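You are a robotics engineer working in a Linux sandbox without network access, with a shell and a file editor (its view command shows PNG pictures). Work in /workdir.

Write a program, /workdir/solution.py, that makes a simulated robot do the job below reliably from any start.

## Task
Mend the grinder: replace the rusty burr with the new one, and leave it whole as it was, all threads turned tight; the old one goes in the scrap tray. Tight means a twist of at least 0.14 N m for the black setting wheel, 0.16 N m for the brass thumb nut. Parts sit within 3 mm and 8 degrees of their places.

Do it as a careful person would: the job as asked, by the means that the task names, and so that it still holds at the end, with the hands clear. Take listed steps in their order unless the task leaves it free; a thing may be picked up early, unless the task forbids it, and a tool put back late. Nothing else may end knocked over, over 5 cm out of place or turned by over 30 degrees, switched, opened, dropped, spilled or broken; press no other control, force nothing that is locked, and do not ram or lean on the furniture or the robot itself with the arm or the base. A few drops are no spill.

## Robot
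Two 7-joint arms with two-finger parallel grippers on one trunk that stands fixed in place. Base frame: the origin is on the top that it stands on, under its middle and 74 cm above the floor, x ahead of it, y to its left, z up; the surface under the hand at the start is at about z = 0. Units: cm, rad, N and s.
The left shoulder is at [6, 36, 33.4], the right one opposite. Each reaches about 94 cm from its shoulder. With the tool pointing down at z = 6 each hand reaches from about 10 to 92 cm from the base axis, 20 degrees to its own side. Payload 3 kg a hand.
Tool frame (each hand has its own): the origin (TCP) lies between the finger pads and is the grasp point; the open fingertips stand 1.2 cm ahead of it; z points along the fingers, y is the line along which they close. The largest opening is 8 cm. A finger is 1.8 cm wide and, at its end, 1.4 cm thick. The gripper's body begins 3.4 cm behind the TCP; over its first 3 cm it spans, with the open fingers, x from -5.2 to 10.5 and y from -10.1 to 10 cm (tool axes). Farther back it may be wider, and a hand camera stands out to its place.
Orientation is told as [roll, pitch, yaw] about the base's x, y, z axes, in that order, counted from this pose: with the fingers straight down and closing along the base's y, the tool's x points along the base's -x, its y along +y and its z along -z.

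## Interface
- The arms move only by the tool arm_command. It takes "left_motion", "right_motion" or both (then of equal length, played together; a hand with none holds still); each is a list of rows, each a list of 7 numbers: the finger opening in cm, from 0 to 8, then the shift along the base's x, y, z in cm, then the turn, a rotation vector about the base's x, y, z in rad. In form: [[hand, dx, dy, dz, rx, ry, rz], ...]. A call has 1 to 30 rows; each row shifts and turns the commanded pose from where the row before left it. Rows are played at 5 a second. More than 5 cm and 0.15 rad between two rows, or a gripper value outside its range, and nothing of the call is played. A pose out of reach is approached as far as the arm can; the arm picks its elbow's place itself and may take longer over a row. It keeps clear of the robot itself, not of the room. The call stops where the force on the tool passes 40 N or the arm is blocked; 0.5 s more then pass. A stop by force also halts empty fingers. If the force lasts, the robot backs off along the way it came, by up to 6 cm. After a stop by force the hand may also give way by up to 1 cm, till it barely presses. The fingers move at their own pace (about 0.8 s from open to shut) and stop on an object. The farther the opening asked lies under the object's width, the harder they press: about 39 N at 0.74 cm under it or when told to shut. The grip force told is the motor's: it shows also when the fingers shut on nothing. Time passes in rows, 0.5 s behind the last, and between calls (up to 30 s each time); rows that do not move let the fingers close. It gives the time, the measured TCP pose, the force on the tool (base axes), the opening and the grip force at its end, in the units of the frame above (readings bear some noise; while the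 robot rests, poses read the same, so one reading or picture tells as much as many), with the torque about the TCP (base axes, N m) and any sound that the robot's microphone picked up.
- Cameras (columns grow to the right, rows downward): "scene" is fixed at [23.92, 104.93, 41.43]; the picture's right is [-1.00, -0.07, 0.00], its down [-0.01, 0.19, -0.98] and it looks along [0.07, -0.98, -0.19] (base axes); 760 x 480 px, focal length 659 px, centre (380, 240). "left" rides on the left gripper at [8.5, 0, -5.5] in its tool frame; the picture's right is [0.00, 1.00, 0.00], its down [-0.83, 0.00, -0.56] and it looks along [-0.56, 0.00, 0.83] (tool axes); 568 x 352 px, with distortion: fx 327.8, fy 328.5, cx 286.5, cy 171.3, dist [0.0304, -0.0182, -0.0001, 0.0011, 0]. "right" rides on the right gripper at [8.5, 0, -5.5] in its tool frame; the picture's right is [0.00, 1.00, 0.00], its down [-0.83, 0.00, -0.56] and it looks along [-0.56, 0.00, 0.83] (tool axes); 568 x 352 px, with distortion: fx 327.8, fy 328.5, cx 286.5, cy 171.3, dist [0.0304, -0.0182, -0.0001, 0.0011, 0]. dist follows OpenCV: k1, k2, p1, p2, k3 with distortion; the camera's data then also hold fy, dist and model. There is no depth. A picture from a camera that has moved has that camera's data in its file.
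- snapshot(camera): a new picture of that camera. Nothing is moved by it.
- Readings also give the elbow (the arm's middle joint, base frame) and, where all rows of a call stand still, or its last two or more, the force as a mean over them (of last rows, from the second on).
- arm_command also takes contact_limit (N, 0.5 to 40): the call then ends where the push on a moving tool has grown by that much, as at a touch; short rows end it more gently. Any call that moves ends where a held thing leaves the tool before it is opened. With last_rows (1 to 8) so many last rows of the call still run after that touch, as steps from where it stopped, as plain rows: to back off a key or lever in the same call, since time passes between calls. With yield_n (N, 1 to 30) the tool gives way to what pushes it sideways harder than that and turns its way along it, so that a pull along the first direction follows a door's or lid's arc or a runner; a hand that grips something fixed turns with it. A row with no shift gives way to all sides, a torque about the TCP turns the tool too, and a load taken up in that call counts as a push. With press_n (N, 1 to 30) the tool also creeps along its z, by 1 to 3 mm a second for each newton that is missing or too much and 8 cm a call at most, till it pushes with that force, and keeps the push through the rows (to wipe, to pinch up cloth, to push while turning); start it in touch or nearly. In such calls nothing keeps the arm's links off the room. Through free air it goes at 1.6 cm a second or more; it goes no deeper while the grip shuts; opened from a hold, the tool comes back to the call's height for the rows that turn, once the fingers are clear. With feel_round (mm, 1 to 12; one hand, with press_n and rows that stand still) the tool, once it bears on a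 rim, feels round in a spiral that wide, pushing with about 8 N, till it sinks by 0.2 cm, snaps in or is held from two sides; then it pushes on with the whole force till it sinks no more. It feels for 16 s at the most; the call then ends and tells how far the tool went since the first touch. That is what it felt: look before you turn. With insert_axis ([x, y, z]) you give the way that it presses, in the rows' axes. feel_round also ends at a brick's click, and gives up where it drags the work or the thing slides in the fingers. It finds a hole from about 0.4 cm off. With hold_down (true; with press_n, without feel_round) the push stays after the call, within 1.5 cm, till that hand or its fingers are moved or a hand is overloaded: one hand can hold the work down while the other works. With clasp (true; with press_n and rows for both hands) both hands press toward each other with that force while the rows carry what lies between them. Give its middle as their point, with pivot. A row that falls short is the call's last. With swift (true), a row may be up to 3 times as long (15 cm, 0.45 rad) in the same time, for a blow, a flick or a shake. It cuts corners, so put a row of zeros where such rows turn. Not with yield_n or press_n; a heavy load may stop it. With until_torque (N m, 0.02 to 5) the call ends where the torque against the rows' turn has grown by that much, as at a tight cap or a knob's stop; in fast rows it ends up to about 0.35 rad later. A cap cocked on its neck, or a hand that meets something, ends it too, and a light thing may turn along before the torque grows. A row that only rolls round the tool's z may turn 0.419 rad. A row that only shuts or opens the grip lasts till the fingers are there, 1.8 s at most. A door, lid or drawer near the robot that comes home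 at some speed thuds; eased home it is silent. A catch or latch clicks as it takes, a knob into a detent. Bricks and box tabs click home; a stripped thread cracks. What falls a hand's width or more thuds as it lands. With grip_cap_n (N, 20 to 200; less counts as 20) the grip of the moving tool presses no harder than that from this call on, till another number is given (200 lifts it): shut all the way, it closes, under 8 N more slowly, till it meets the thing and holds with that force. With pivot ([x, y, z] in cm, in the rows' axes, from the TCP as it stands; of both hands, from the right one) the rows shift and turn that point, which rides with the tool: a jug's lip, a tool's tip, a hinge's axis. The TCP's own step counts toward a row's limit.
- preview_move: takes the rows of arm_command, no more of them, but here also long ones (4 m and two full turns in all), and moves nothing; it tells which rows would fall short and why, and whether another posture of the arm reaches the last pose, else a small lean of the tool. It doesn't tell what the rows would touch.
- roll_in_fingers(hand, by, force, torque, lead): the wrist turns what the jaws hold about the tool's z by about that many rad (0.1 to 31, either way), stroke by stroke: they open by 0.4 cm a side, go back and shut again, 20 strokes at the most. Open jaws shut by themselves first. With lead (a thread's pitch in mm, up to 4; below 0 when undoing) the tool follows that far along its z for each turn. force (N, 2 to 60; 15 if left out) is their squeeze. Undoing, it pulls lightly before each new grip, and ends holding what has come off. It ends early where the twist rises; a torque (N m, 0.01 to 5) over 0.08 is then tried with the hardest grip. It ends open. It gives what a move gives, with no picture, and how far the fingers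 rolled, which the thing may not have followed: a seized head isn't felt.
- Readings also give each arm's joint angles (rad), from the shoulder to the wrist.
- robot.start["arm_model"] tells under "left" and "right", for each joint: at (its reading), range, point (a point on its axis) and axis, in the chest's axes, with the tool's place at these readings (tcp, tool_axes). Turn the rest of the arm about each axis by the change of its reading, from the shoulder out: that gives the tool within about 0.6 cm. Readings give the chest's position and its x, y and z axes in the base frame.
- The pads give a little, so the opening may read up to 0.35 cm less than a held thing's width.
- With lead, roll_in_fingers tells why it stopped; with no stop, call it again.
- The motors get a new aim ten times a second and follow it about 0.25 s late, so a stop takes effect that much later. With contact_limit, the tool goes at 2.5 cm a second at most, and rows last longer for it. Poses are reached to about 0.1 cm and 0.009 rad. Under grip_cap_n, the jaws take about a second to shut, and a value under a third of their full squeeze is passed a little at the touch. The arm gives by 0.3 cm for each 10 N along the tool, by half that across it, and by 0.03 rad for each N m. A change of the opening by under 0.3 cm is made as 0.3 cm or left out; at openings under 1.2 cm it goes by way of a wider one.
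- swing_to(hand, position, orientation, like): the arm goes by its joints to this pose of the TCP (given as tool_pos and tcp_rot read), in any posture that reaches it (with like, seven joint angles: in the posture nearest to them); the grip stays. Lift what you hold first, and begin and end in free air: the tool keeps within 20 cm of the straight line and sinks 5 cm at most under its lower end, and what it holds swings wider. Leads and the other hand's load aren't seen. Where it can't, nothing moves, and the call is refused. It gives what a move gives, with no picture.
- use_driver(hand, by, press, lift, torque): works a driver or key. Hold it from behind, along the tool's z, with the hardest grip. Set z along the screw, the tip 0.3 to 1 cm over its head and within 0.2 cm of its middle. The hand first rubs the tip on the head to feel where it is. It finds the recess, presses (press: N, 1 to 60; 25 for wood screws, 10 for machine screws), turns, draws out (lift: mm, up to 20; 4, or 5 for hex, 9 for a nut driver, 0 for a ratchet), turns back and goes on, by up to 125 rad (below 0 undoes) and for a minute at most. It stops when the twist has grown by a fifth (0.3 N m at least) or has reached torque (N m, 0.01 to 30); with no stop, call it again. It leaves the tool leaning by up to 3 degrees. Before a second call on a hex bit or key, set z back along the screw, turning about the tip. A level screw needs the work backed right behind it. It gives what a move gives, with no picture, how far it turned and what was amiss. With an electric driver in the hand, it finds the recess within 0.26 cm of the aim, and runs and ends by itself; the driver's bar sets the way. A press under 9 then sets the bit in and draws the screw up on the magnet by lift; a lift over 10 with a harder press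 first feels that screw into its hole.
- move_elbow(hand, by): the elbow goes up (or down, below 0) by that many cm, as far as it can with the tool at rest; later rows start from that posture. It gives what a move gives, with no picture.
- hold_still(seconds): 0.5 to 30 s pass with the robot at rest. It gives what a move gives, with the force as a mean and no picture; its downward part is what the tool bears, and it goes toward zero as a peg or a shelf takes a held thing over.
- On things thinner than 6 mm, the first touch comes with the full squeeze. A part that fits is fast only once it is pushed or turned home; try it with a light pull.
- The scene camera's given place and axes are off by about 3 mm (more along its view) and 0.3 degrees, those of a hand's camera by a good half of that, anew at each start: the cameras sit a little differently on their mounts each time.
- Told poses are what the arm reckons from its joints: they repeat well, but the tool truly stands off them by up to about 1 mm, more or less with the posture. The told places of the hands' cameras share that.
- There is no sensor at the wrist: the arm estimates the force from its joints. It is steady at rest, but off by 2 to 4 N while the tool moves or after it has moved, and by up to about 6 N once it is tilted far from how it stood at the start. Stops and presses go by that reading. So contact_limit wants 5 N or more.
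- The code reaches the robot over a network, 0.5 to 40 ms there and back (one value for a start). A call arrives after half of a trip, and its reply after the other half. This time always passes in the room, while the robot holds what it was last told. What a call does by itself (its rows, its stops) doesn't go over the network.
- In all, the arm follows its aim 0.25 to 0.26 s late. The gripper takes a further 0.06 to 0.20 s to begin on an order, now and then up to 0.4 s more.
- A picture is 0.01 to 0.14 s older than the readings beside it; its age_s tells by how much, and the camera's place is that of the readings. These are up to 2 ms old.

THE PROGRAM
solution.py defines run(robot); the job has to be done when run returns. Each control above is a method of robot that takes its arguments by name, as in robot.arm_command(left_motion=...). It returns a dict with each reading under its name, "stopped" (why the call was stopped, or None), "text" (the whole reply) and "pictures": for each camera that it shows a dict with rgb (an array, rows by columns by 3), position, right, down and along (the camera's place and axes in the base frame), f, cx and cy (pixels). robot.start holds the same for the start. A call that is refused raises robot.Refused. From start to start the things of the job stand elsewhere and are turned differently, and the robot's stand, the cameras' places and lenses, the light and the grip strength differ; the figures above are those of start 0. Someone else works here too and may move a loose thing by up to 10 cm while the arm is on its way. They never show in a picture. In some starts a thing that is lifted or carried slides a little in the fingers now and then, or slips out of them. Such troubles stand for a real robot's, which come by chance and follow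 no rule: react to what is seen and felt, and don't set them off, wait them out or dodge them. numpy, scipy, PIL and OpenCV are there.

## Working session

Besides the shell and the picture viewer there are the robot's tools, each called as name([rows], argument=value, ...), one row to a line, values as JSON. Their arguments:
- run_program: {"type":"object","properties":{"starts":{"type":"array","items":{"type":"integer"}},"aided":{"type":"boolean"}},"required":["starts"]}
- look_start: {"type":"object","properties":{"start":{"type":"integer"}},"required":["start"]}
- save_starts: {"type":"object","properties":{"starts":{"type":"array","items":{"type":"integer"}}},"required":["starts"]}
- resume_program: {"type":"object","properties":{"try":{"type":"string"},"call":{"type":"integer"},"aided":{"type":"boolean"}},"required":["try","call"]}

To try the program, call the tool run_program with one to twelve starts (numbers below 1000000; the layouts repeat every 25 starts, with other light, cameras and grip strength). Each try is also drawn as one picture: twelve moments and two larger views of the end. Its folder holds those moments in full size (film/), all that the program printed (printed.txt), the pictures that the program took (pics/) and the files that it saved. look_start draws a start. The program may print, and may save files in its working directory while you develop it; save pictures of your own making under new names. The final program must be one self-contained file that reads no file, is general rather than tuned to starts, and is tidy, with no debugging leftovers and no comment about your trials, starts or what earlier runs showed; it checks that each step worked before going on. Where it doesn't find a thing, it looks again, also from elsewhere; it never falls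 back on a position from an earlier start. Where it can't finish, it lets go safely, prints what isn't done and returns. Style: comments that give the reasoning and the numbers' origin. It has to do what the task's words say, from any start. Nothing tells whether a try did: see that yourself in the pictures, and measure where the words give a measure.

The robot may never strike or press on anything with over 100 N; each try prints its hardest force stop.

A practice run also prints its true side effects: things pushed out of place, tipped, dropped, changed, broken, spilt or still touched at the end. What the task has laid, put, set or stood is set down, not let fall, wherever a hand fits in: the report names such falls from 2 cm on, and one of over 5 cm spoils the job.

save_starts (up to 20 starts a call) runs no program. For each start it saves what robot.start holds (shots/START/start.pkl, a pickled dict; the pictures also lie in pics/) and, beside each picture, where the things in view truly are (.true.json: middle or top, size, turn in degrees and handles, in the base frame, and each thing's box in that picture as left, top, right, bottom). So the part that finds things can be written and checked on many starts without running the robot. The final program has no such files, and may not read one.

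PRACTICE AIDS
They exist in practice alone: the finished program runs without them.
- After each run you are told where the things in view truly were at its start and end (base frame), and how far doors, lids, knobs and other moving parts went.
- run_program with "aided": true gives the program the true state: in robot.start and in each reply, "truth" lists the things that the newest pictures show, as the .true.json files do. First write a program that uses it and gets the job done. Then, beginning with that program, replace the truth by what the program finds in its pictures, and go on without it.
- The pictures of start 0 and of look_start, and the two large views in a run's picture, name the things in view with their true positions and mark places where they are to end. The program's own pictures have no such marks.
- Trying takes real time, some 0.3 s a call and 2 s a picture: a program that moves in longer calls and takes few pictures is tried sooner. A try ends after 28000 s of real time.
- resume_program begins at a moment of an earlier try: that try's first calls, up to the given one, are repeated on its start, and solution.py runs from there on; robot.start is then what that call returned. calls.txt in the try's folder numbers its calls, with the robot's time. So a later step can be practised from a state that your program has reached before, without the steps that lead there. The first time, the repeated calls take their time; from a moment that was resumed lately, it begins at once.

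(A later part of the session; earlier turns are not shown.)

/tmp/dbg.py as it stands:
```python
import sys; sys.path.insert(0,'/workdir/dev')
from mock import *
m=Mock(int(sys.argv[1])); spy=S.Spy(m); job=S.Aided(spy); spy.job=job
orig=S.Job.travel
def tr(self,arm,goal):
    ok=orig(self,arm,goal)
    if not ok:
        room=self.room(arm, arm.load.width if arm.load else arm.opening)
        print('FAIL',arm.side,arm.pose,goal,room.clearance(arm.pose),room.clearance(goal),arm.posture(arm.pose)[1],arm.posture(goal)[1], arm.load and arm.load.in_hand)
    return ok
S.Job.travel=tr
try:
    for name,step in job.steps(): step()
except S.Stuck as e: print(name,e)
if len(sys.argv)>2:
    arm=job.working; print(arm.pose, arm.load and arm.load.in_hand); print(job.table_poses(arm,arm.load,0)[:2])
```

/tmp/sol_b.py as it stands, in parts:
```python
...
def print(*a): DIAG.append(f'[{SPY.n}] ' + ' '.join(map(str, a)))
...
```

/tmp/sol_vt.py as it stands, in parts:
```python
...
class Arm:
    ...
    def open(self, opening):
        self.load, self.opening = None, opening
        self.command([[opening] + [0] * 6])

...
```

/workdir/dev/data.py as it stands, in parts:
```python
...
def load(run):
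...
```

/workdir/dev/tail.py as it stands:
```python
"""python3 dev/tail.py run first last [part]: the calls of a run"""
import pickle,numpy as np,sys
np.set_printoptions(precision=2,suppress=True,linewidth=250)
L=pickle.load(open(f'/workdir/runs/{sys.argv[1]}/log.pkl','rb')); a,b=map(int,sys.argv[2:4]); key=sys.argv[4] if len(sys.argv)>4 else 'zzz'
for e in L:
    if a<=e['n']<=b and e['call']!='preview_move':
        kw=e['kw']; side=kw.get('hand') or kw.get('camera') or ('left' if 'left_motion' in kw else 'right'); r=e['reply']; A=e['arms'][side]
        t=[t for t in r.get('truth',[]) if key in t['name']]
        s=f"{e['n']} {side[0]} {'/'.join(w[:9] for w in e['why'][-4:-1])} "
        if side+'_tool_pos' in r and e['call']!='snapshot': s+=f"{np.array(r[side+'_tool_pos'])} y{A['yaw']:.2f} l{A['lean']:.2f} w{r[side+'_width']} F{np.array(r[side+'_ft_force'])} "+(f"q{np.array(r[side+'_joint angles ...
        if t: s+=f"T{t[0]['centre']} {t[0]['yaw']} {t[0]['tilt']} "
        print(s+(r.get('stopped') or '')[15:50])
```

```bash
cd /workdir; cat dev/mock.py; cat dev/mocks.sh; cat dev/dbg.py; cat dev/ed.py
```

```text
"""Kinematic stand-in for the robot with crude pictures, to exercise the code: [DROP=p] python3 mock.py start..."""
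import sys, pickle, json, glob, importlib.util, numpy as np, time, os, cv2
from scipy.spatial.transform import Rotation as Rot
spec = importlib.util.spec_from_file_location('sol', os.environ.get('SOL', '/workdir/solution.py')); S = importlib.util.module_from_spec(spec); sys.modules['sol']=S; spec.loader.exec_module(S)
os.chdir('/tmp')
sys.path.insert(0, '/workdir/dev'); from data import load
DROP = float(os.environ.get('DROP', 0)); SEED = int(os.environ.get('SEED', 0))
COL = {'grinder': (90, 90, 90), 'scrap tray': (100, 140, 200), 'board': (130, 130, 130), 'thumb nut': (210, 160, 30), 'hopper': (200, 150, 30), 'crank': (170, 170, 170),
       'setting wheel': (50, 50, 50), 'rusty burr': (130, 60, 40), 'new burr': (180, 180, 180)}
CAM = np.array([[0, 1, 0], [-.83, 0, -.56], [-.56, 0, .83]]) / [[1], [1.00125], [1.00125]]
class Mock:
    class Refused(Exception): pass
    def __init__(s, n):
        s.start = pickle.load(open(f'/workdir/shots/{n % 25}/start.pkl', 'rb')); s.T = {}; s.rng = np.random.default_rng(n + 1000 * SEED)
        D = load(sorted(glob.glob(f'/workdir/runs/02[0-5]*_start{n}'))[0]); s.pics = {h: [d['pic'] for d in D[:4] if d['side'] == h] for h in ('left', 'right')}
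        for f in glob.glob(f'/workdir/shots/{n % 25}/pics/*.true.json'):
            for t in json.load(open(f))['things']: s.T[t['name']] = t
        for d in D[::-1]: s.T.update(d['now'])
        if 'scrap tray' not in s.T: s.T['scrap tray'] = dict(name='scrap tray', centre=s.T['scrap']['top'], yaw=s.T['scrap']['yaw'], tilt=0, foot_top_z=[0, 2.2])
        if 'spares board' not in s.T: s.T['spares board'] = s.T['new burr']
        g = s.T['grinder body']; s.g = np.array(g['centre'][:2]); s.P = {}; s.fixed = []
        for k, sh in (('grinder', S.BODY), ('scrap tray', S.TRAY), ('board', S.BOARD)):
            t = S.Thing(k, sh); t.stand([*s.T[S.NAMES[k]]['centre'][:2], 0], np.radians(s.T[S.NAMES[k]]['yaw'])); s.fixed.append(t)
        for p in S.make_parts():
            if p.mounted: p.stand([*s.g, p.seat], np.radians(g['yaw']))
            else: p.stand([*s.T['new burr']['centre'][:2], 0.6], 0)
            p.ang = 0.0; s.P[p.name] = p
        s.A = {h: dict(p=np.array(s.start[h + '_tool_pos']), R=Rot.from_euler('xyz', s.start[h + '_tcp_rot']).as_matrix() @ S.TOOL_DOWN, w=8.0, held=None, M=0, F=0) for h in ('left', 'right')}
        s.t = 0; s.drops = []; s.wood = {}
    def reply(s, stopped=None):
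        r = dict(stopped=stopped, time_s=s.t)
        for h, a in s.A.items():
            r.update({h + '_tool_pos': list(a['p']), h + '_tcp_rot': list(Rot.from_matrix(a['R'] @ S.TOOL_DOWN).as_euler('xyz')), h + '_width': a['w'], h + '_joint angles': [0] * 7, h + '_elbow': [0] * 3, h + '_moment': [0, 0, a['M']], h + '_ft_force': [0, 0, a['F']]})
        r['truth'] = [dict(name=S.NAMES[p.name], centre=list(np.round(p.world(p.shape.extremes.mean(0)), 1).tolist()), yaw=round(np.degrees(p.yaw)), tilt=round(np.degrees(p.tilt))) for p in s.P.values()]; return r
    def snapshot(s, camera):
        if s.pics[camera]: return dict(pictures={camera: s.pics[camera].pop(0)})
        a = s.A[camera]; eye = a['p'] + a['R'] @ [8.5, 0, -5.5]; ax = a['R'] @ CAM.T
        cast = next(x for x in S.SPY.job.arms if x.side == camera).cast; gain = np.exp([cast[0], 0, -cast[1]])
        im = np.zeros((352, 568, 3), np.uint8); im[:] = (193, 140, 91)
        def px(P):
            L = (P - eye) @ ax; return np.round((L[:, :2] / np.maximum(L[:, 2:], .5) * 328 + [286.5, 171.3]) * 16).clip(-1e6, 1e6).astype(np.int32)
        items = [(t, k) for t in s.fixed[1:] + s.fixed[:1] for k in range(len(t.shape.corners)) if k < 3]
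        items += sorted([(t, k) for t in s.P.values() for k in range(len(t.shape.corners))], key=lambda i: i[0].world(i[0].shape.corners[i[1]].mean(0))[2] + .001 * i[1])
        for t, k in items:
            C = t.world(t.shape.corners[k])
            if ((C - eye) @ ax[:, 2]).min() < 1: continue
            h = cv2.convexHull(px(C)); c = np.array(COL[t.name]); cv2.fillConvexPoly(im, h, (c * (1 - .1 * k)).tolist(), cv2.LINE_AA, 4)
            cv2.polylines(im, [h], True, (c * (.6 - .1 * k)).tolist(), 1, cv2.LINE_AA, 4)
            if k == min(len(t.shape.corners), 3) - 1:
                for rim in t.shape.rims:
                    if ((eye - t.world(rim[0])) @ t.turn[:, 2] > 0) == (rim[0, 2] > .3): cv2.polylines(im, [px(t.world(rim))], True, (c * .5).tolist(), 1, cv2.LINE_AA, 4)
        im = np.clip(im * gain + s.rng.normal(0, 1.5, im.shape), 0, 255).astype(np.uint8)
        return dict(truth=s.reply()['truth'], pictures={camera: dict(rgb=im, position=eye, right=ax[:, 0], down=ax[:, 1], along=ax[:, 2], f=328., cx=286.5, cy=171.3)})
    def swing_to(s, hand, position, orientation, like):
        s.A[hand].update(p=np.array(position), R=Rot.from_euler('xyz', orientation).as_matrix() @ S.TOOL_DOWN); return s.reply()
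    def move_elbow(s, **kw): return s.reply()
    hold_still = move_elbow
    def preview_move(s, **kw): return {}
    def level(s, p):
        return next((z for t, z in zip(s.fixed[1:], (.4, .6)) if np.abs((p - t.place) @ t.turn)[:2].max() < 4.8), 0)
    def settle(s, p):
        if S.apart(p.place, s.g) < 1: return
        def laid(rest):  # the rest, turned about the vertical, that is nearest to the present turn
            return max((S.turn_about(S.UP, y) @ rest for y in np.radians(np.arange(0, 360, 1))), key=lambda R: R[:, 2] @ p.turn[:, 2] + (.3 if p.holds else .01) * R[:, 0] @ p.turn[:, 0])
        rests = p.rests if p.name != 'setting wheel' else [p.rests[int(abs(p.turn[2, 2]) < .375)]]
        R = max(map(laid, rests), key=lambda R: R[:, 2] @ p.turn[:, 2]); c = p.shape.extremes.mean(0); w = p.world(c)
        p.lay(c, np.array([*w[:2], s.level(w)]), R)
    def drop(s, a):
        p = a['held']; a.update(held=None, w=0); j = S.SPY.job
        for k in range(300):
            w = np.array([*a['p'][:2] + s.rng.normal(0, 7 + k / 10, 2), 0])
            if j.table.gap(w[None])[0] > 4 and all(S.apart(w, t.place) > 12 for t in s.fixed) and all(S.apart(w, q.place) > 7 for q in s.P.values() if q is not p) and np.hypot(*w[:2]) > 12 and np.hypot(w[0] - 6, abs(w[1]) - 36) > 15: break
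        p.lay(p.shape.extremes.mean(0), w, S.turn_about(S.UP, s.rng.uniform(0, 6.3)) @ p.rests[s.rng.integers(len(p.rests))])
        s.drops.append((p.name[:7], np.round(w[:2]).astype(int).tolist(), round(np.degrees(p.tilt)))); S.DIAG.append(f'   DROP {s.drops[-1]}')
    def arm_command(s, **kw):
        h = 'left' if 'left_motion' in kw else 'right'; a = s.A[h]; rows = np.array(kw[h + '_motion']); assert len(rows) <= 30
        s.t += 0.5
        for r in rows:
            s.t += 0.2
            assert np.linalg.norm(r[1:4]) <= 5 and (np.linalg.norm(r[4:]) <= 0.15 or (abs(r[6]) <= .419 and not r[4:6].any())) and 0 <= r[0] <= 8, r
            if r[0] > 0:
                if a['held']: s.settle(a['held'])
                s.t += 0.6 * (a['w'] != r[0]); a.update(w=r[0], held=None, M=0)
            elif not a['held'] and a['w']:
                d = lambda p: min(np.linalg.norm(p.world(q) - a['p']) for q in (p.grip * S.UP, *p.handles))
                s.t += 0.8; p = min(s.P.values(), key=lambda p: np.linalg.norm(p.place + p.grip * S.UP - a['p']) if S.apart(p.place, s.g) < 1 else d(p))
                if d(p) < 1: a.update(w=p.width, held=p)
                else: a['w'] = 0
            dR = Rot.from_rotvec(r[4:]).as_matrix(); p = a['held']; old = a['p']
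            a['p'] = a['p'] + r[1:4]; a['R'] = dR @ a['R']
            if p:
                p.place = a['p'] + dR @ (p.place - old); p.turn = dR @ p.turn
                on = S.apart(p.place, s.g) < 0.3
                if on and p.pitch and p.place[2] < p.seat + p.entry + 0.25:
                    full = p.entry / p.pitch * S.TURN
                    p.ang = np.clip(p.ang + r[6], -1, full); a['M'] = 0.3 * max(0, -p.ang)
                    if p.ang < full: p.place[2] = p.seat + p.entry * p.ang / full
                floor = p.seat + p.entry * (p.ang > 1) if on else s.level(p.place); low = p.place[2] if on else p.world(p.shape.extremes)[:, 2].min()
                if 'contact_limit' in kw and r[3] < 0 and low < floor:
                    a['p'][2] += floor - low; p.place[2] += floor - low
                    return s.reply('as much as was asked')
                if np.linalg.norm(r[1:4]) > 2 and s.rng.random() < DROP and len(s.drops) < 5:
                    s.drop(a); return s.reply('the held thing left the tool')
        return s.reply()
S.Arm.raise_elbow = lambda s: None
if __name__ == '__main__':
    import io, contextlib
    for n in map(int, sys.argv[1:]):
        S.TRUTH.clear(); S.LOG.clear(); S.DIAG.clear(); m = Mock(n); buf = io.StringIO()
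        with contextlib.redirect_stdout(buf): S.run(m)
        out = list(S.DIAG); open(f'/tmp/mock{n}.txt', 'w').write('\n'.join(out) + '\n')
        arms = ''.join(l.split()[-1] for l in out if ' ok t=' in l)
        ok = all(S.apart(p.place, m.g) < .3 and abs(p.place[2] - p.seat) < .3 and p.tilt < .1 for k, p in m.P.items() if k != 'rusty burr') and m.level(m.P['rusty burr'].place) == .4
        print(n, arms, 'WHOLE' if ok else 'not whole', out[-1].replace('\n',' ')[-130:], 't', int(m.t), 'calls', len(S.LOG), 'retries', sum('Trying' in l for l in out), m.drops)
#!/bin/bash
cd /workdir; a=("$@"); h=$(( (${#a[@]}+1)/2 ))
OMP_NUM_THREADS=1 python3 dev/mock.py "${a[@]:0:$h}" > /tmp/o1 2>&1 & OMP_NUM_THREADS=1 python3 dev/mock.py "${a[@]:$h}" > /tmp/o2 2>&1; wait; cat /tmp/o1 /tmp/o2 | cut -c1-300 | head -40
import sys; sys.path.insert(0,'/workdir/dev')
from mock import *
from plan import plan
np.set_printoptions(precision=2,suppress=True,linewidth=200)
def upto(n,name=None):
    S.TRUTH.clear(); m=Mock(n); spy=S.SPY=S.Spy(m); j=S.Job(spy); spy.job=j
    try:
        for nm,step in j.steps():
            if nm==name: return j
            spy.tag=nm; step()
    except (S.Lost,S.Stuck) as e: print('stopped',e)
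    return j
def sub(f,a,b,n=1):
    s=open(f).read(); assert s.count(a)>=1,(f,a); open(f,'w').write(s.replace(a,b) if n==0 else s.replace(a,b,n))
def between(f,a,b,new):
    s=open(f).read(); i=s.index(a); j=s.index(b,i) if b else len(s); open(f,'w').write(s[:i]+new+s[j:])
A,B,C,T,D,E=['/workdir/dev/src/'+n for n in ('a_head.py','b_shapes.py','c_vision.py','cz_table.py','d_arm.py','e_job.py')]
```

```bash
cd /workdir; cat runs/028_start49/diag.txt | cut -c1-200 | head -40; echo; cat runs/028_start44/diag.txt | cut -c1-200 | head -50; python3 - <<'E'
import pickle, numpy as np
s=pickle.load(open('shots/0/start.pkl','rb'))
np.set_printoptions(precision=3,suppress=True,linewidth=200)
for h in ('left','right'):
    m=s['arm_model'][h]
    for k,v in m.items(): print(h,k,np.array(v).tolist())
E
```

```text
[34] find the things ok t=44 call 34 l
   stop 47 flip the new burr stopped in row 1 (left hand): the force on the tool passed its limit at 40 N (the readings
   preview 49 flip the new burr (row 24: joint 2, 5 at its end (1 is at the shoulder); short by 1.9 cm
   preview 50 flip the new burr (row 24: joint 2, 5 at its end (1 is at the shoulder); short by 1.9 cm
   preview 51 flip the new burr (row 26: joint 2, 5 at its end (1 is at the shoulder); short by 1.9 cm
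   preview 52 flip the new burr (row 23: joint 2, 5 at its end (1 is at the shoulder); short by 2.2 cm
   preview 53 flip the new burr (row 25: joint 2, 5 at its end (1 is at the shoulder); short by 2.2 cm
   preview 54 flip the new burr (row 24: joint 2, 5 at its end (1 is at the shoulder); short by 2.2 cm
   preview 55 flip the new burr (row 24: joint 2, 5 at its end (1 is at the shoulder); short by 1.2 cm
   preview 56 flip the new burr (row 27: joint 2, 5 at its end (1 is at the shoulder); short by 2.2 cm
   preview 57 flip the new burr (row 11: joint 2, 5 at its end (1 is at the shoulder); short by 0.5 cm
   preview 58 flip the new burr (row 12: joint 2, 5 at its end (1 is at the shoulder); short by 0.5 cm
   preview 59 flip the new burr (row 10: joint 5 at its end (1 is at the shoulder); short by 0.4 cm an
   preview 60 flip the new burr (row 11: joint 5 at its end (1 is at the shoulder); short by 1.8 cm an
   preview 61 flip the new burr (row 10: joint 5 at its end (1 is at the shoulder); short by 0.8 cm an
   preview 62 flip the new burr (row 11: joint 5 at its end (1 is at the shoulder); short by 2.2 cm an
   call 65 flip the new burr the left forearm leant on something, up to 115 N 
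   stop 65 flip the new burr stopped in row 13 (left hand): the arm was blocked (forearm on something outside); the com
[65] flip: the left arm met something on its way
[81] STOPPED flip the new burr: the new burr needs a fresh look

[34] find the things ok t=53 call 34 r
[90] take off the thumb nut ok t=142 call 90 r
   preview 111 flip the thumb nut (row 1: joint 2, 5 at its end (1 is at the shoulder); short by 0.9 cm 
   preview 113 flip the thumb nut (row 1: joint 2, 5 at its end (1 is at the shoulder); short by 0.5 cm 
   preview 114 flip the thumb nut (row 3: joint 2, 5 at its end (1 is at the shoulder); short by 0.1 cm 
   preview 115 flip the thumb nut (row 3: joint 2, 5 at its end (1 is at the shoulder); short by 0.6 cm 
   preview 116 flip the thumb nut (row 5: joint 2, 5 at its end (1 is at the shoulder); short by 0.1 cm 
   preview 117 flip the thumb nut (row 3: joint 2, 5 at its end (1 is at the shoulder); short by 0.1 cm 
   preview 118 flip the thumb nut (row 4: joint 2, 5 at its end (1 is at the shoulder); short by 0.3 cm 
[131] flip: the thumb nut needs a fresh look
   recognise 148 thumb nut q 0.79 views 2 at [24.4  2.6  1.2] tilt 90 yaw -134; true [24.5, 2.8, 1.3] 90 134.0
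[148] flip 0 thumb nut true tilt 90 believed 90
   low 155 see thumb nut 0.06
[155] flip: the thumb nut is not where it was
   recognise 170 thumb nut q 0.84 views 2 at [29.7 -2.1  1.2] tilt 90 yaw -71; true [29.8, -1.8, 1.3] 90 19.0
[170] flip 1 thumb nut true tilt 90 believed 90
[193] flip: the thumb nut needs a fresh look
   recognise 207 thumb nut q 0.95 views 2 at [22.   1.2  0.6] tilt 180 yaw -179; true [21.3, 1.8, 2.2] 152 141.0
[207] flip 2 thumb nut true tilt 152 believed 180
[207] flip the thumb nut ok t=262 call 207 r
[233] Trying again: the thumb nut needs a fresh look.
   recognise 247 thumb nut q 0.83 views 2 at [28.4 -0.1  1. ] tilt 0 yaw 2; true [28.4, 0.0, 0.9] 0 42.0
[247] STANDS thumb nut true tilt 0
[247] stand up the thumb nut ok t=341 call 247 r
   recognise 275 thumb nut q 0.75 views 2 at [30.5 -0.2  1.2] tilt 90 yaw 1; true [30.4, -0.1, 1.3] 90 91.0
[275] tossed thumb nut true tilt 90 believed 90
   low 282 see thumb nut 0.44
   call 300 toss the thumb nut the right forearm leant on something, up to 52 N 
   stop 300 toss the thumb nut stopped in row 2 (right hand): the arm was blocked (forearm on something outside); the com
   call 301 toss the thumb nut the right forearm leant on something, up to 10 N 
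   stop 301 toss the thumb nut stopped in row 6 (right hand): the arm was blocked; the commanded pose is now the measured
   call 302 toss the thumb nut the right forearm leant on something, up to 45 N 
   stop 302 toss the thumb nut stopped in row 5 (right hand): the arm was blocked (forearm on something outside); the com
   call 303 toss the thumb nut the right forearm leant on something, up to 6 N 
[303] Trying again: something is in the way of the thumb nut.
   call 311 toss the thumb nut the right forearm leant on something, up to 43 N 
   stop 311 toss the thumb nut stopped in row 2 (right hand): the arm was blocked (forearm on something outside); the com
   call 312 toss the thumb nut the right forearm leant on something, up to 57 N 
   stop 312 toss the thumb nut stopped in row 7 (right hand): the arm was blocked (forearm on something outside); the com
   call 313 toss the thumb nut the right forearm leant on something, up to 43 N 
   stop 313 toss the thumb nut stopped in row 7 (right hand): the arm was blocked (forearm on something outside); the com
   call 314 toss the thumb nut the right forearm leant on something, up to 4 N 
[314] Trying again: something is in the way of the thumb nut.
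   call 322 toss the thumb nut the right forearm leant on something, up to 26 N 
   call 323 toss the thumb nut the right forearm leant on something, up to 48 N 
   stop 323 toss the thumb nut stopped in row 3 (right hand): the arm was blocked (forearm on something outside); the com
   call 324 toss the thumb nut the right forearm leant on something, up to 42 N 
   stop 324 toss the thumb nut stopped in row 3 (right hand): the arm was blocked (forearm on something outside); the com
   call 325 toss the thumb nut the right forearm leant on something, up to 11 N 
[325] Trying again: something is in the way of the thumb nut.
left at [-0.403, -0.48258, 0.00175, 2.44049, 0.0007, 1.18421, -0.40177]
left range [[-2.86234, 2.86234], [-1.72788, 1.72788], [-2.86234, 2.86234], [0.10472, 3.03687], [-2.86234, 2.86234], [-0.57596, 3.12414], [-3.64774, 2.07694]]
left point [[6.0, 36.0, 0.0], [6.0, 36.0, 0.0], [-7.49, 30.25, 27.99], [-0.76, 33.1, 31.82], [34.84, 48.21, 24.97], [34.84, 48.21, 24.97], [42.93, 51.65, 14.26]]
left axis [[0.0, 0.0, -1.0], [-0.3921, 0.9199, 0.0], [0.4269, 0.182, -0.8858], [-0.3906, 0.9205, 0.0008], [-0.8523, -0.362, 0.3774], [-0.3909, 0.9205, 0.0003], [0.0005, -0.0001, 1.0]]
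left slides [False, False, False, False, False, False, False]
left tcp [42.92, 51.65, 4.26]
left tool_axes [[-1.0, 0.0002, 0.0005], [0.0002, 1.0, 0.0001], [-0.0005, 0.0001, -1.0]]
right at [0.72553, 0.13334, 0.0843, 1.69471, -0.01169, 1.31388, 0.81105]
right range [[-2.86234, 2.86234], [-1.72788, 1.72788], [-2.86234, 2.86234], [0.10472, 3.03687], [-2.86234, 2.86234], [-0.57596, 3.12414], [-3.64774, 2.07694]]
right point [[6.0, -36.0, 0.0], [6.0, -36.0, 0.0], [9.14, -33.21, 31.32], [14.78, -27.29, 30.23], [41.84, 1.12, 28.46], [41.84, 1.12, 28.46], [47.9, 7.5, 17.76]]
right axis [[0.0, 0.0, 1.0], [-0.6635, 0.7482, 0.0], [0.0994, 0.0882, 0.9911], [-0.7236, 0.6902, 0.0112], [0.6655, 0.7018, -0.254], [-0.7257, 0.6881, -0.0002], [0.0002, 0.0, -1.0]]
right slides [False, False, False, False, False, False, False]
right tcp [47.9, 7.5, 7.76]
right tool_axes [[-1.0, -0.0009, -0.0002], [-0.0009, 1.0, 0.0], [0.0002, 0.0, -1.0]]
```

```bash
cd /workdir; python3 dev/tail.py 028_start49 34 70 zzz q | cut -c1-220; python3 dev/tail.py 028_start44 100 131 zzz q | cut -c1-220;  python3 dev/tail.py 028_start44 276 304 zzz q | cut -c1-220
```

```text
34 l run/survey/calibrate 
35 l flip/reach_for/open [ 18.6  -23.69  21.  ] y-3.45 l0.00 w4.99 F[ 0.5 -0.8 -0.2] q[ 0.9   0.36  0.49  1.96 -0.23  0.87 -1.93] e[14. 20. 60.] 
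37 l travel_to/travel/play [17.21  6.63 20.97] y-3.64 l-0.08 w4.99 F[-0.5 -0.5 -0.5] q[ 0.84 -0.53  0.39  2.9   0.34  0.84 -2.71] e[-3. 41. 64.] 
38 l travel_to/travel/play [17.27  6.64  8.12] y-3.64 l-0.08 w4.99 F[0.8 0.9 1. ] q[ 0.77 -0.01  0.46  2.93  0.23  0.29 -2.64] e[ 8. 29. 65.] 
40 l flip/reach_for/see 
41 l reach_for/move/play [17.34  6.51  8.12] y-3.64 l-0.08 w4.99 F[0.7 1.4 0.6] q[ 0.77 -0.01  0.46  2.93  0.22  0.29 -2.63] e[ 8. 28. 65.] 
42 l reach_for/move/play [17.3   6.55  2.15] y-3.64 l-0.08 w4.99 F[ 0.8 -0.4  0.3] q[ 0.91  0.27  0.22  2.88 -0.1   0.07 -2.42] e[15. 22. 62.] 
43 l flip/reach_for/see 
44 l settle/move/play [17.31  6.56  2.16] y-3.64 l-0.08 w4.99 F[ 0.8 -0.2  0.3] q[ 0.91  0.27  0.22  2.89 -0.1   0.07 -2.42] e[14. 22. 62.] 
45 l shift/move/play [17.32  6.63  2.09] y-3.64 l-0.08 w4.99 F[ 0.4 -0.6  0.2] q[ 0.91  0.27  0.22  2.89 -0.1   0.06 -2.42] e[15. 22. 62.] 
46 l shift/move/play [17.34  6.61  2.1 ] y-3.64 l-0.08 w4.99 F[ 0.5 -0.4  0. ] q[ 0.91  0.27  0.22  2.89 -0.1   0.06 -2.42] e[15. 22. 62.] 
47 l <lambda>/flip/grip [17.4   6.54  2.17] y-3.64 l-0.08 w3.63 F[-0.2  0.3  1.2] q[ 0.92  0.27  0.21  2.88 -0.1   0.07 -2.41] e[14. 22. 62.] 1 (left hand): the force on the too
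48 l shift/move/play [17.4   6.61  5.15] y-3.64 l-0.09 w3.28 F[ 0.5 -0.4 -1.7] q[ 0.74  0.13  0.41  2.92  0.01  0.16 -2.5 ] e[12. 26. 64.] 
64 l travel_to/travel/play [17.38  6.61 11.13] y-3.64 l-0.09 w3.28 F[-0.9  0.3 -1.3] q[ 0.7  -0.16  0.56  2.94  0.36  0.42 -2.73] e[ 4. 31. 66.] 
65 l travel_to/travel/play [21.31 -5.79 12.56] y-4.97 l1.15 w3.28 F[0.6 1.  0.6] q[-0.59  1.39  1.12  2.47 -2.81  0.11 -2.1 ] e[37. 47. 36.] 13 (left hand): the arm was blocked
66 l set_down/travel_to/travel [21.35 -5.78 12.56] y-4.93 l1.09 w3.28 F[0.9 1.1 0.6] q[-0.58  1.37  1.13  2.47 -2.85  0.1  -2.03] e[37. 47. 36.] 
68 l travel_to/travel/play [23.21 -8.78 12.54] y-3.40 l0.00 w3.28 F[-2.2  0.7  0.3] q[-0.26  1.26  1.49  2.35 -1.41  1.29 -1.35] e[37. 36. 42.] 
69 l set_down/travel_to/travel [23.22 -8.82 12.59] y-3.40 l0.00 w3.28 F[-1.2 -0.4 -0.5] q[ 0.62  0.21  0.55  2.47 -0.23  0.51 -2.04] e[14. 25. 63.] 
70 l travel_to/travel/play [25.2  -7.97 12.61] y-3.36 l0.00 w3.28 F[ 0.5 -0.3 -1.2] q[ 0.59  0.2   0.54  2.47 -0.22  0.51 -2.04] e[15. 25. 63.] 
100 r settle/move/play [31.03  4.84  1.45] y2.89 l-0.19 w4.41 F[ 1.2 -1.5  1.1] q[ 0.62  0.52  0.33  2.38  0.04  0.34 -2.01] e[ 23. -21.  57.] 
101 r shift/move/play [31.1   4.89  1.42] y2.89 l-0.19 w4.41 F[ 0.7 -1.4  0.8] q[ 0.62  0.52  0.33  2.38  0.04  0.34 -2.01] e[ 23. -21.  57.] 
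102 r shift/move/play [31.09  4.89  1.42] y2.89 l-0.19 w4.41 F[ 0.8 -1.7  0.8] q[ 0.62  0.52  0.33  2.38  0.04  0.34 -2.01] e[ 23. -21.  57.] 
103 r <lambda>/flip/grip [31.04  4.86  1.52] y2.89 l-0.19 w2.39 F[ 0.7 -2.   0.8] q[ 0.62  0.52  0.33  2.38  0.04  0.34 -2.01] e[ 23. -21.  57.] 
104 r shift/move/play [31.1   4.88  4.51] y2.89 l-0.19 w2.39 F[ 1.1 -2.3 -1.2] q[ 0.62  0.43  0.35  2.4   0.08  0.4  -2.03] e[ 21. -22.  59.] 
106 r travel_to/travel/play [30.99  4.83 16.7 ] y2.89 l-0.19 w2.39 F[ 0.9  0.  -0.3] q[ 0.53  0.1   0.45  2.42  0.21  0.7  -2.08] e[ 13. -28.  64.] 
107 r travel_to/travel/play [21.01  0.49 16.72] y4.71 l1.09 w2.39 F[ 0.1  0.8 -0.6] q[-0.9   1.33  1.23  2.76 -2.84  0.3  -1.97] e[ 32. -56.  38.] 
108 r set_down/travel_to/travel [21.02  0.51 16.67] y4.71 l1.09 w2.39 F[-0.1  0.7 -0.3] q[-0.9   1.33  1.23  2.76 -2.84  0.3  -1.97] e[ 32. -56.  38.] 
109 r travel_to/travel/play [21.05  0.51  7.59] y4.71 l1.09 w2.39 F[-1.2 -0.9  0.6] q[-0.98  1.7   0.85  2.65 -2.86  0.35 -2.48] e[ 28. -58.  24.] 
110 r set_down/travel_to/travel [21.    0.57  7.69] y4.71 l1.09 w2.39 F[-0.7 -0.9  0.1] q[-0.98  1.7   0.85  2.65 -2.86  0.35 -2.48] e[ 28. -58.  24.] 
112 r set_down/travel_to/travel [21.    0.56  7.69] y4.71 l1.09 w2.39 F[-0.9 -0.7  0.2] q[-0.98  1.7   0.85  2.65 -2.86  0.35 -2.48] e[ 28. -58.  24.] 
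120 r travel_to/travel/play [20.93  0.54 10.68] y4.71 l1.09 w2.39 F[-0.4  0.4 -1.1] q[-0.99  1.65  0.93  2.71 -2.79  0.38 -2.46] e[ 29. -58.  26.] 
121 r set_down/travel_to/travel [21.03  0.56 10.73] y4.71 l1.09 w2.39 F[-1.3  0.4  0. ] q[-0.94  1.59  0.96  2.7  -2.85  0.35 -2.33] e[ 30. -58.  28.] 
122 r travel_to/travel/play [21.69  0.75 10.67] y4.34 l0.00 w2.39 F[ 0.2 -0.9 -1.8] q[-0.49  1.25  1.48  2.6  -1.47  1.25 -2.27] e[ 36. -43.  43.] 
123 r set_down/travel_to/travel [21.71  0.75 10.71] y4.34 l0.00 w2.39 F[ 0.  -0.9 -0.6] q[-0.08  0.17  1.16  2.71 -0.41  0.39 -2.88] e[ 15. -29.  64.] 
124 r travel_to/travel/play [23.4   0.03 10.66] y4.30 l0.00 w2.39 F[-0.9 -1.7  0.1] q[-0.12  0.17  1.15  2.71 -0.4   0.39 -2.89] e[ 15. -29.  64.] 
125 r travel_to/travel/play [24.97  1.98 10.68] y3.93 l1.09 w2.39 F[-0.8 -1.2 -1.2] q[ 0.33  0.19  0.84  2.81 -2.65  0.95 -0.25] e[ 15. -26.  63.] 
126 r travel_to/travel/play [24.96  1.88  7.64] y3.93 l1.09 w2.39 F[-0.2  0.6  1.1] q[ 0.35  0.35  0.78  2.79 -2.7   1.08 -0.29] e[ 19. -25.  61.] 
128 r set_down/move/play [24.97  1.89  4.18] y3.93 l1.09 w2.39 F[-0.7 -0.4  0.6] q[ 0.4   0.51  0.7   2.75 -2.76  1.2  -0.33] e[ 23. -23.  58.] 
129 r set_down/move/play [25.03  1.94  2.69] y3.93 l1.09 w2.39 F[-0.8 -0.6  1.2] q[ 0.42  0.58  0.66  2.73 -2.79  1.24 -0.33] e[ 25. -22.  56.] 
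130 r set_down/release/open [25.03  1.95  2.69] y3.93 l1.09 w3.42 F[-0.6 -0.4  1.8] q[ 0.42  0.58  0.66  2.73 -2.79  1.24 -0.33] e[ 25. -22.  56.] 
131 r shift/move/play [25.01  1.89  8.66] y3.93 l1.09 w3.42 F[-0.9 -0.5 -0.9] q[ 0.32  0.3   0.82  2.8  -2.68  1.04 -0.29] e[ 18. -26.  62.] 
276 r take/reach_for/open [29.47 -1.54 10.46] y1.05 l0.00 w4.41 F[ 0.7 -1.3 -1.4] q[ 0.46  0.12  0.48  2.67 -0.16  0.37  0.04] e[ 14. -28.  64.] 
278 r travel_to/travel/play [30.43 -0.25 10.41] y3.17 l-0.39 w4.41 F[ 0.4 -2.4  0.1] q[-0.12  0.39  0.96  2.44 -0.05  0.74 -2.28] e[ 23. -31.  61.] 
279 r reach_for/travel_to/travel [30.43 -0.17 10.46] y3.17 l-0.39 w4.41 F[ 0.9 -2.4 -0.5] q[ 0.56  0.23  0.32  2.43  0.33  0.78 -2.55] e[ 17. -26.  62.] 
280 r travel_to/travel/play [30.4  -0.21  7.52] y3.17 l-0.39 w4.41 F[ 0.8 -1.4  1.7] q[ 0.56  0.31  0.31  2.42  0.31  0.71 -2.55] e[ 19. -25.  61.] 
282 r take/reach_for/see 
283 r reach_for/move/play [30.45 -0.26  7.63] y3.08 l-0.39 w4.41 F[ 0.6 -0.9  1.3] q[ 0.56  0.3   0.32  2.44  0.36  0.68 -2.51] e[ 19. -25.  61.] 
284 r reach_for/move/play [30.38 -0.25  1.58] y3.08 l-0.39 w4.41 F[ 0.8 -2.5  2.1] q[ 0.59  0.48  0.29  2.4   0.36  0.55 -2.54] e[ 23. -22.  58.] 
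285 r take/reach_for/see 
286 r settle/move/play [30.31 -0.26  1.59] y3.14 l-0.39 w4.41 F[ 0.  -1.7  1. ] q[ 0.6   0.48  0.28  2.4   0.32  0.56 -2.57] e[ 23. -22.  58.] 
287 r shift/move/play [30.4  -0.21  1.55] y3.14 l-0.39 w4.41 F[-0.1 -2.   0.9] q[ 0.6   0.48  0.28  2.4   0.32  0.57 -2.57] e[ 23. -22.  58.] 
288 r shift/move/play [30.39 -0.22  1.55] y3.14 l-0.39 w4.41 F[-0.1 -2.   0.9] q[ 0.6   0.48  0.28  2.4   0.32  0.57 -2.57] e[ 23. -22.  58.] 
289 r bring/take/grip [30.39 -0.22  1.54] y3.14 l-0.39 w2.43 F[-0.1 -2.   1. ] q[ 0.6   0.48  0.28  2.4   0.32  0.57 -2.57] e[ 23. -22.  58.] 
290 r shift/move/play [30.28 -0.19  4.6 ] y3.14 l-0.39 w2.43 F[ 1.1 -0.8 -0.3] q[ 0.58  0.39  0.3   2.42  0.33  0.63 -2.55] e[ 21. -23.  60.] 
292 r travel_to/travel/play [30.28 -0.2   9.62] y3.14 l-0.39 w2.43 F[ 0.5 -1.6 -0.5] q[ 0.56  0.25  0.32  2.44  0.34  0.75 -2.53] e[ 18. -26.  62.] 
293 r travel_to/travel/play [30.27 -0.17  9.57] y4.85 l0.90 w2.43 F[-0.6  0.6  0.7] q[-0.69  1.18  1.    2.47 -2.32  0.02 -2.57] e[ 34. -50.  41.] 
294 r set_down/travel_to/travel [30.25 -0.22  9.57] y4.85 l0.90 w2.43 F[-1.   0.   0.7] q[-0.61  1.09  1.04  2.38 -2.75 -0.06 -2.01] e[ 35. -47.  44.] 
295 r travel_to/travel/play [26.    2.85  9.55] y4.97 l0.90 w2.43 F[ 0.7 -0.6  0.5] q[-0.5   1.11  1.01  2.4  -2.54 -0.04 -2.27] e[ 36. -44.  43.] 
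296 r set_down/travel_to/travel [26.02  2.84  9.57] y4.97 l0.90 w2.43 F[ 0.4 -0.2  1.2] q[-0.49  1.1   1.02  2.39 -2.62 -0.05 -2.17] e[ 36. -44.  44.] 
297 r travel_to/travel/play [26.07  2.89  6.54] y4.97 l0.90 w2.43 F[-0.6 -0.9  1.8] q[-0.48  1.2   0.96  2.36 -2.62 -0.02 -2.26] e[ 37. -44.  40.] 
298 r set_down/travel_to/travel [26.03  2.9   6.59] y4.97 l0.90 w2.43 F[-0.7 -0.4  1. ] q[-0.46  1.18  0.97  2.34 -2.7  -0.03 -2.15] e[ 37. -44.  41.] 
300 r set_down/move/play [26.36  3.    4.84] y4.97 l0.90 w2.43 F[-0.3 -0.4 -0.5] q[-0.47  1.25  0.93  2.32 -2.65 -0.01 -2.28] e[ 37. -44.  39.] 2 (right hand): the arm was blocked
301 r set_down/move/play [26.37  2.96  4.02] y4.97 l0.90 w2.43 F[0.3 0.1 1.1] q[-0.49  1.3   0.91  2.33 -2.56  0.02 -2.42] e[ 37. -45.  37.] 6 (right hand): the arm was blocked
302 r set_down/move/play [26.31  3.11  3.72] y4.97 l0.90 w2.43 F[ 0.1 -0.8  1.9] q[-0.5   1.32  0.9   2.33 -2.5   0.02 -2.5 ] e[ 37. -46.  36.] 5 (right hand): the arm was blocked
303 r shift/move/play [26.3   3.07  7.73] y4.97 l0.90 w2.43 F[-0.2 -0.4 -1.4] q[-0.51  1.2   0.97  2.4  -2.44 -0.   -2.46] e[ 37. -45.  41.] 
304 r set_down/travel_to/travel [26.31  3.08  7.68] y4.97 l0.90 w2.43 F[-1.4 -0.2  0.1] q[-0.45  1.13  1.01  2.33 -2.83 -0.05 -1.96] e[ 36. -43.  43.] 
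```

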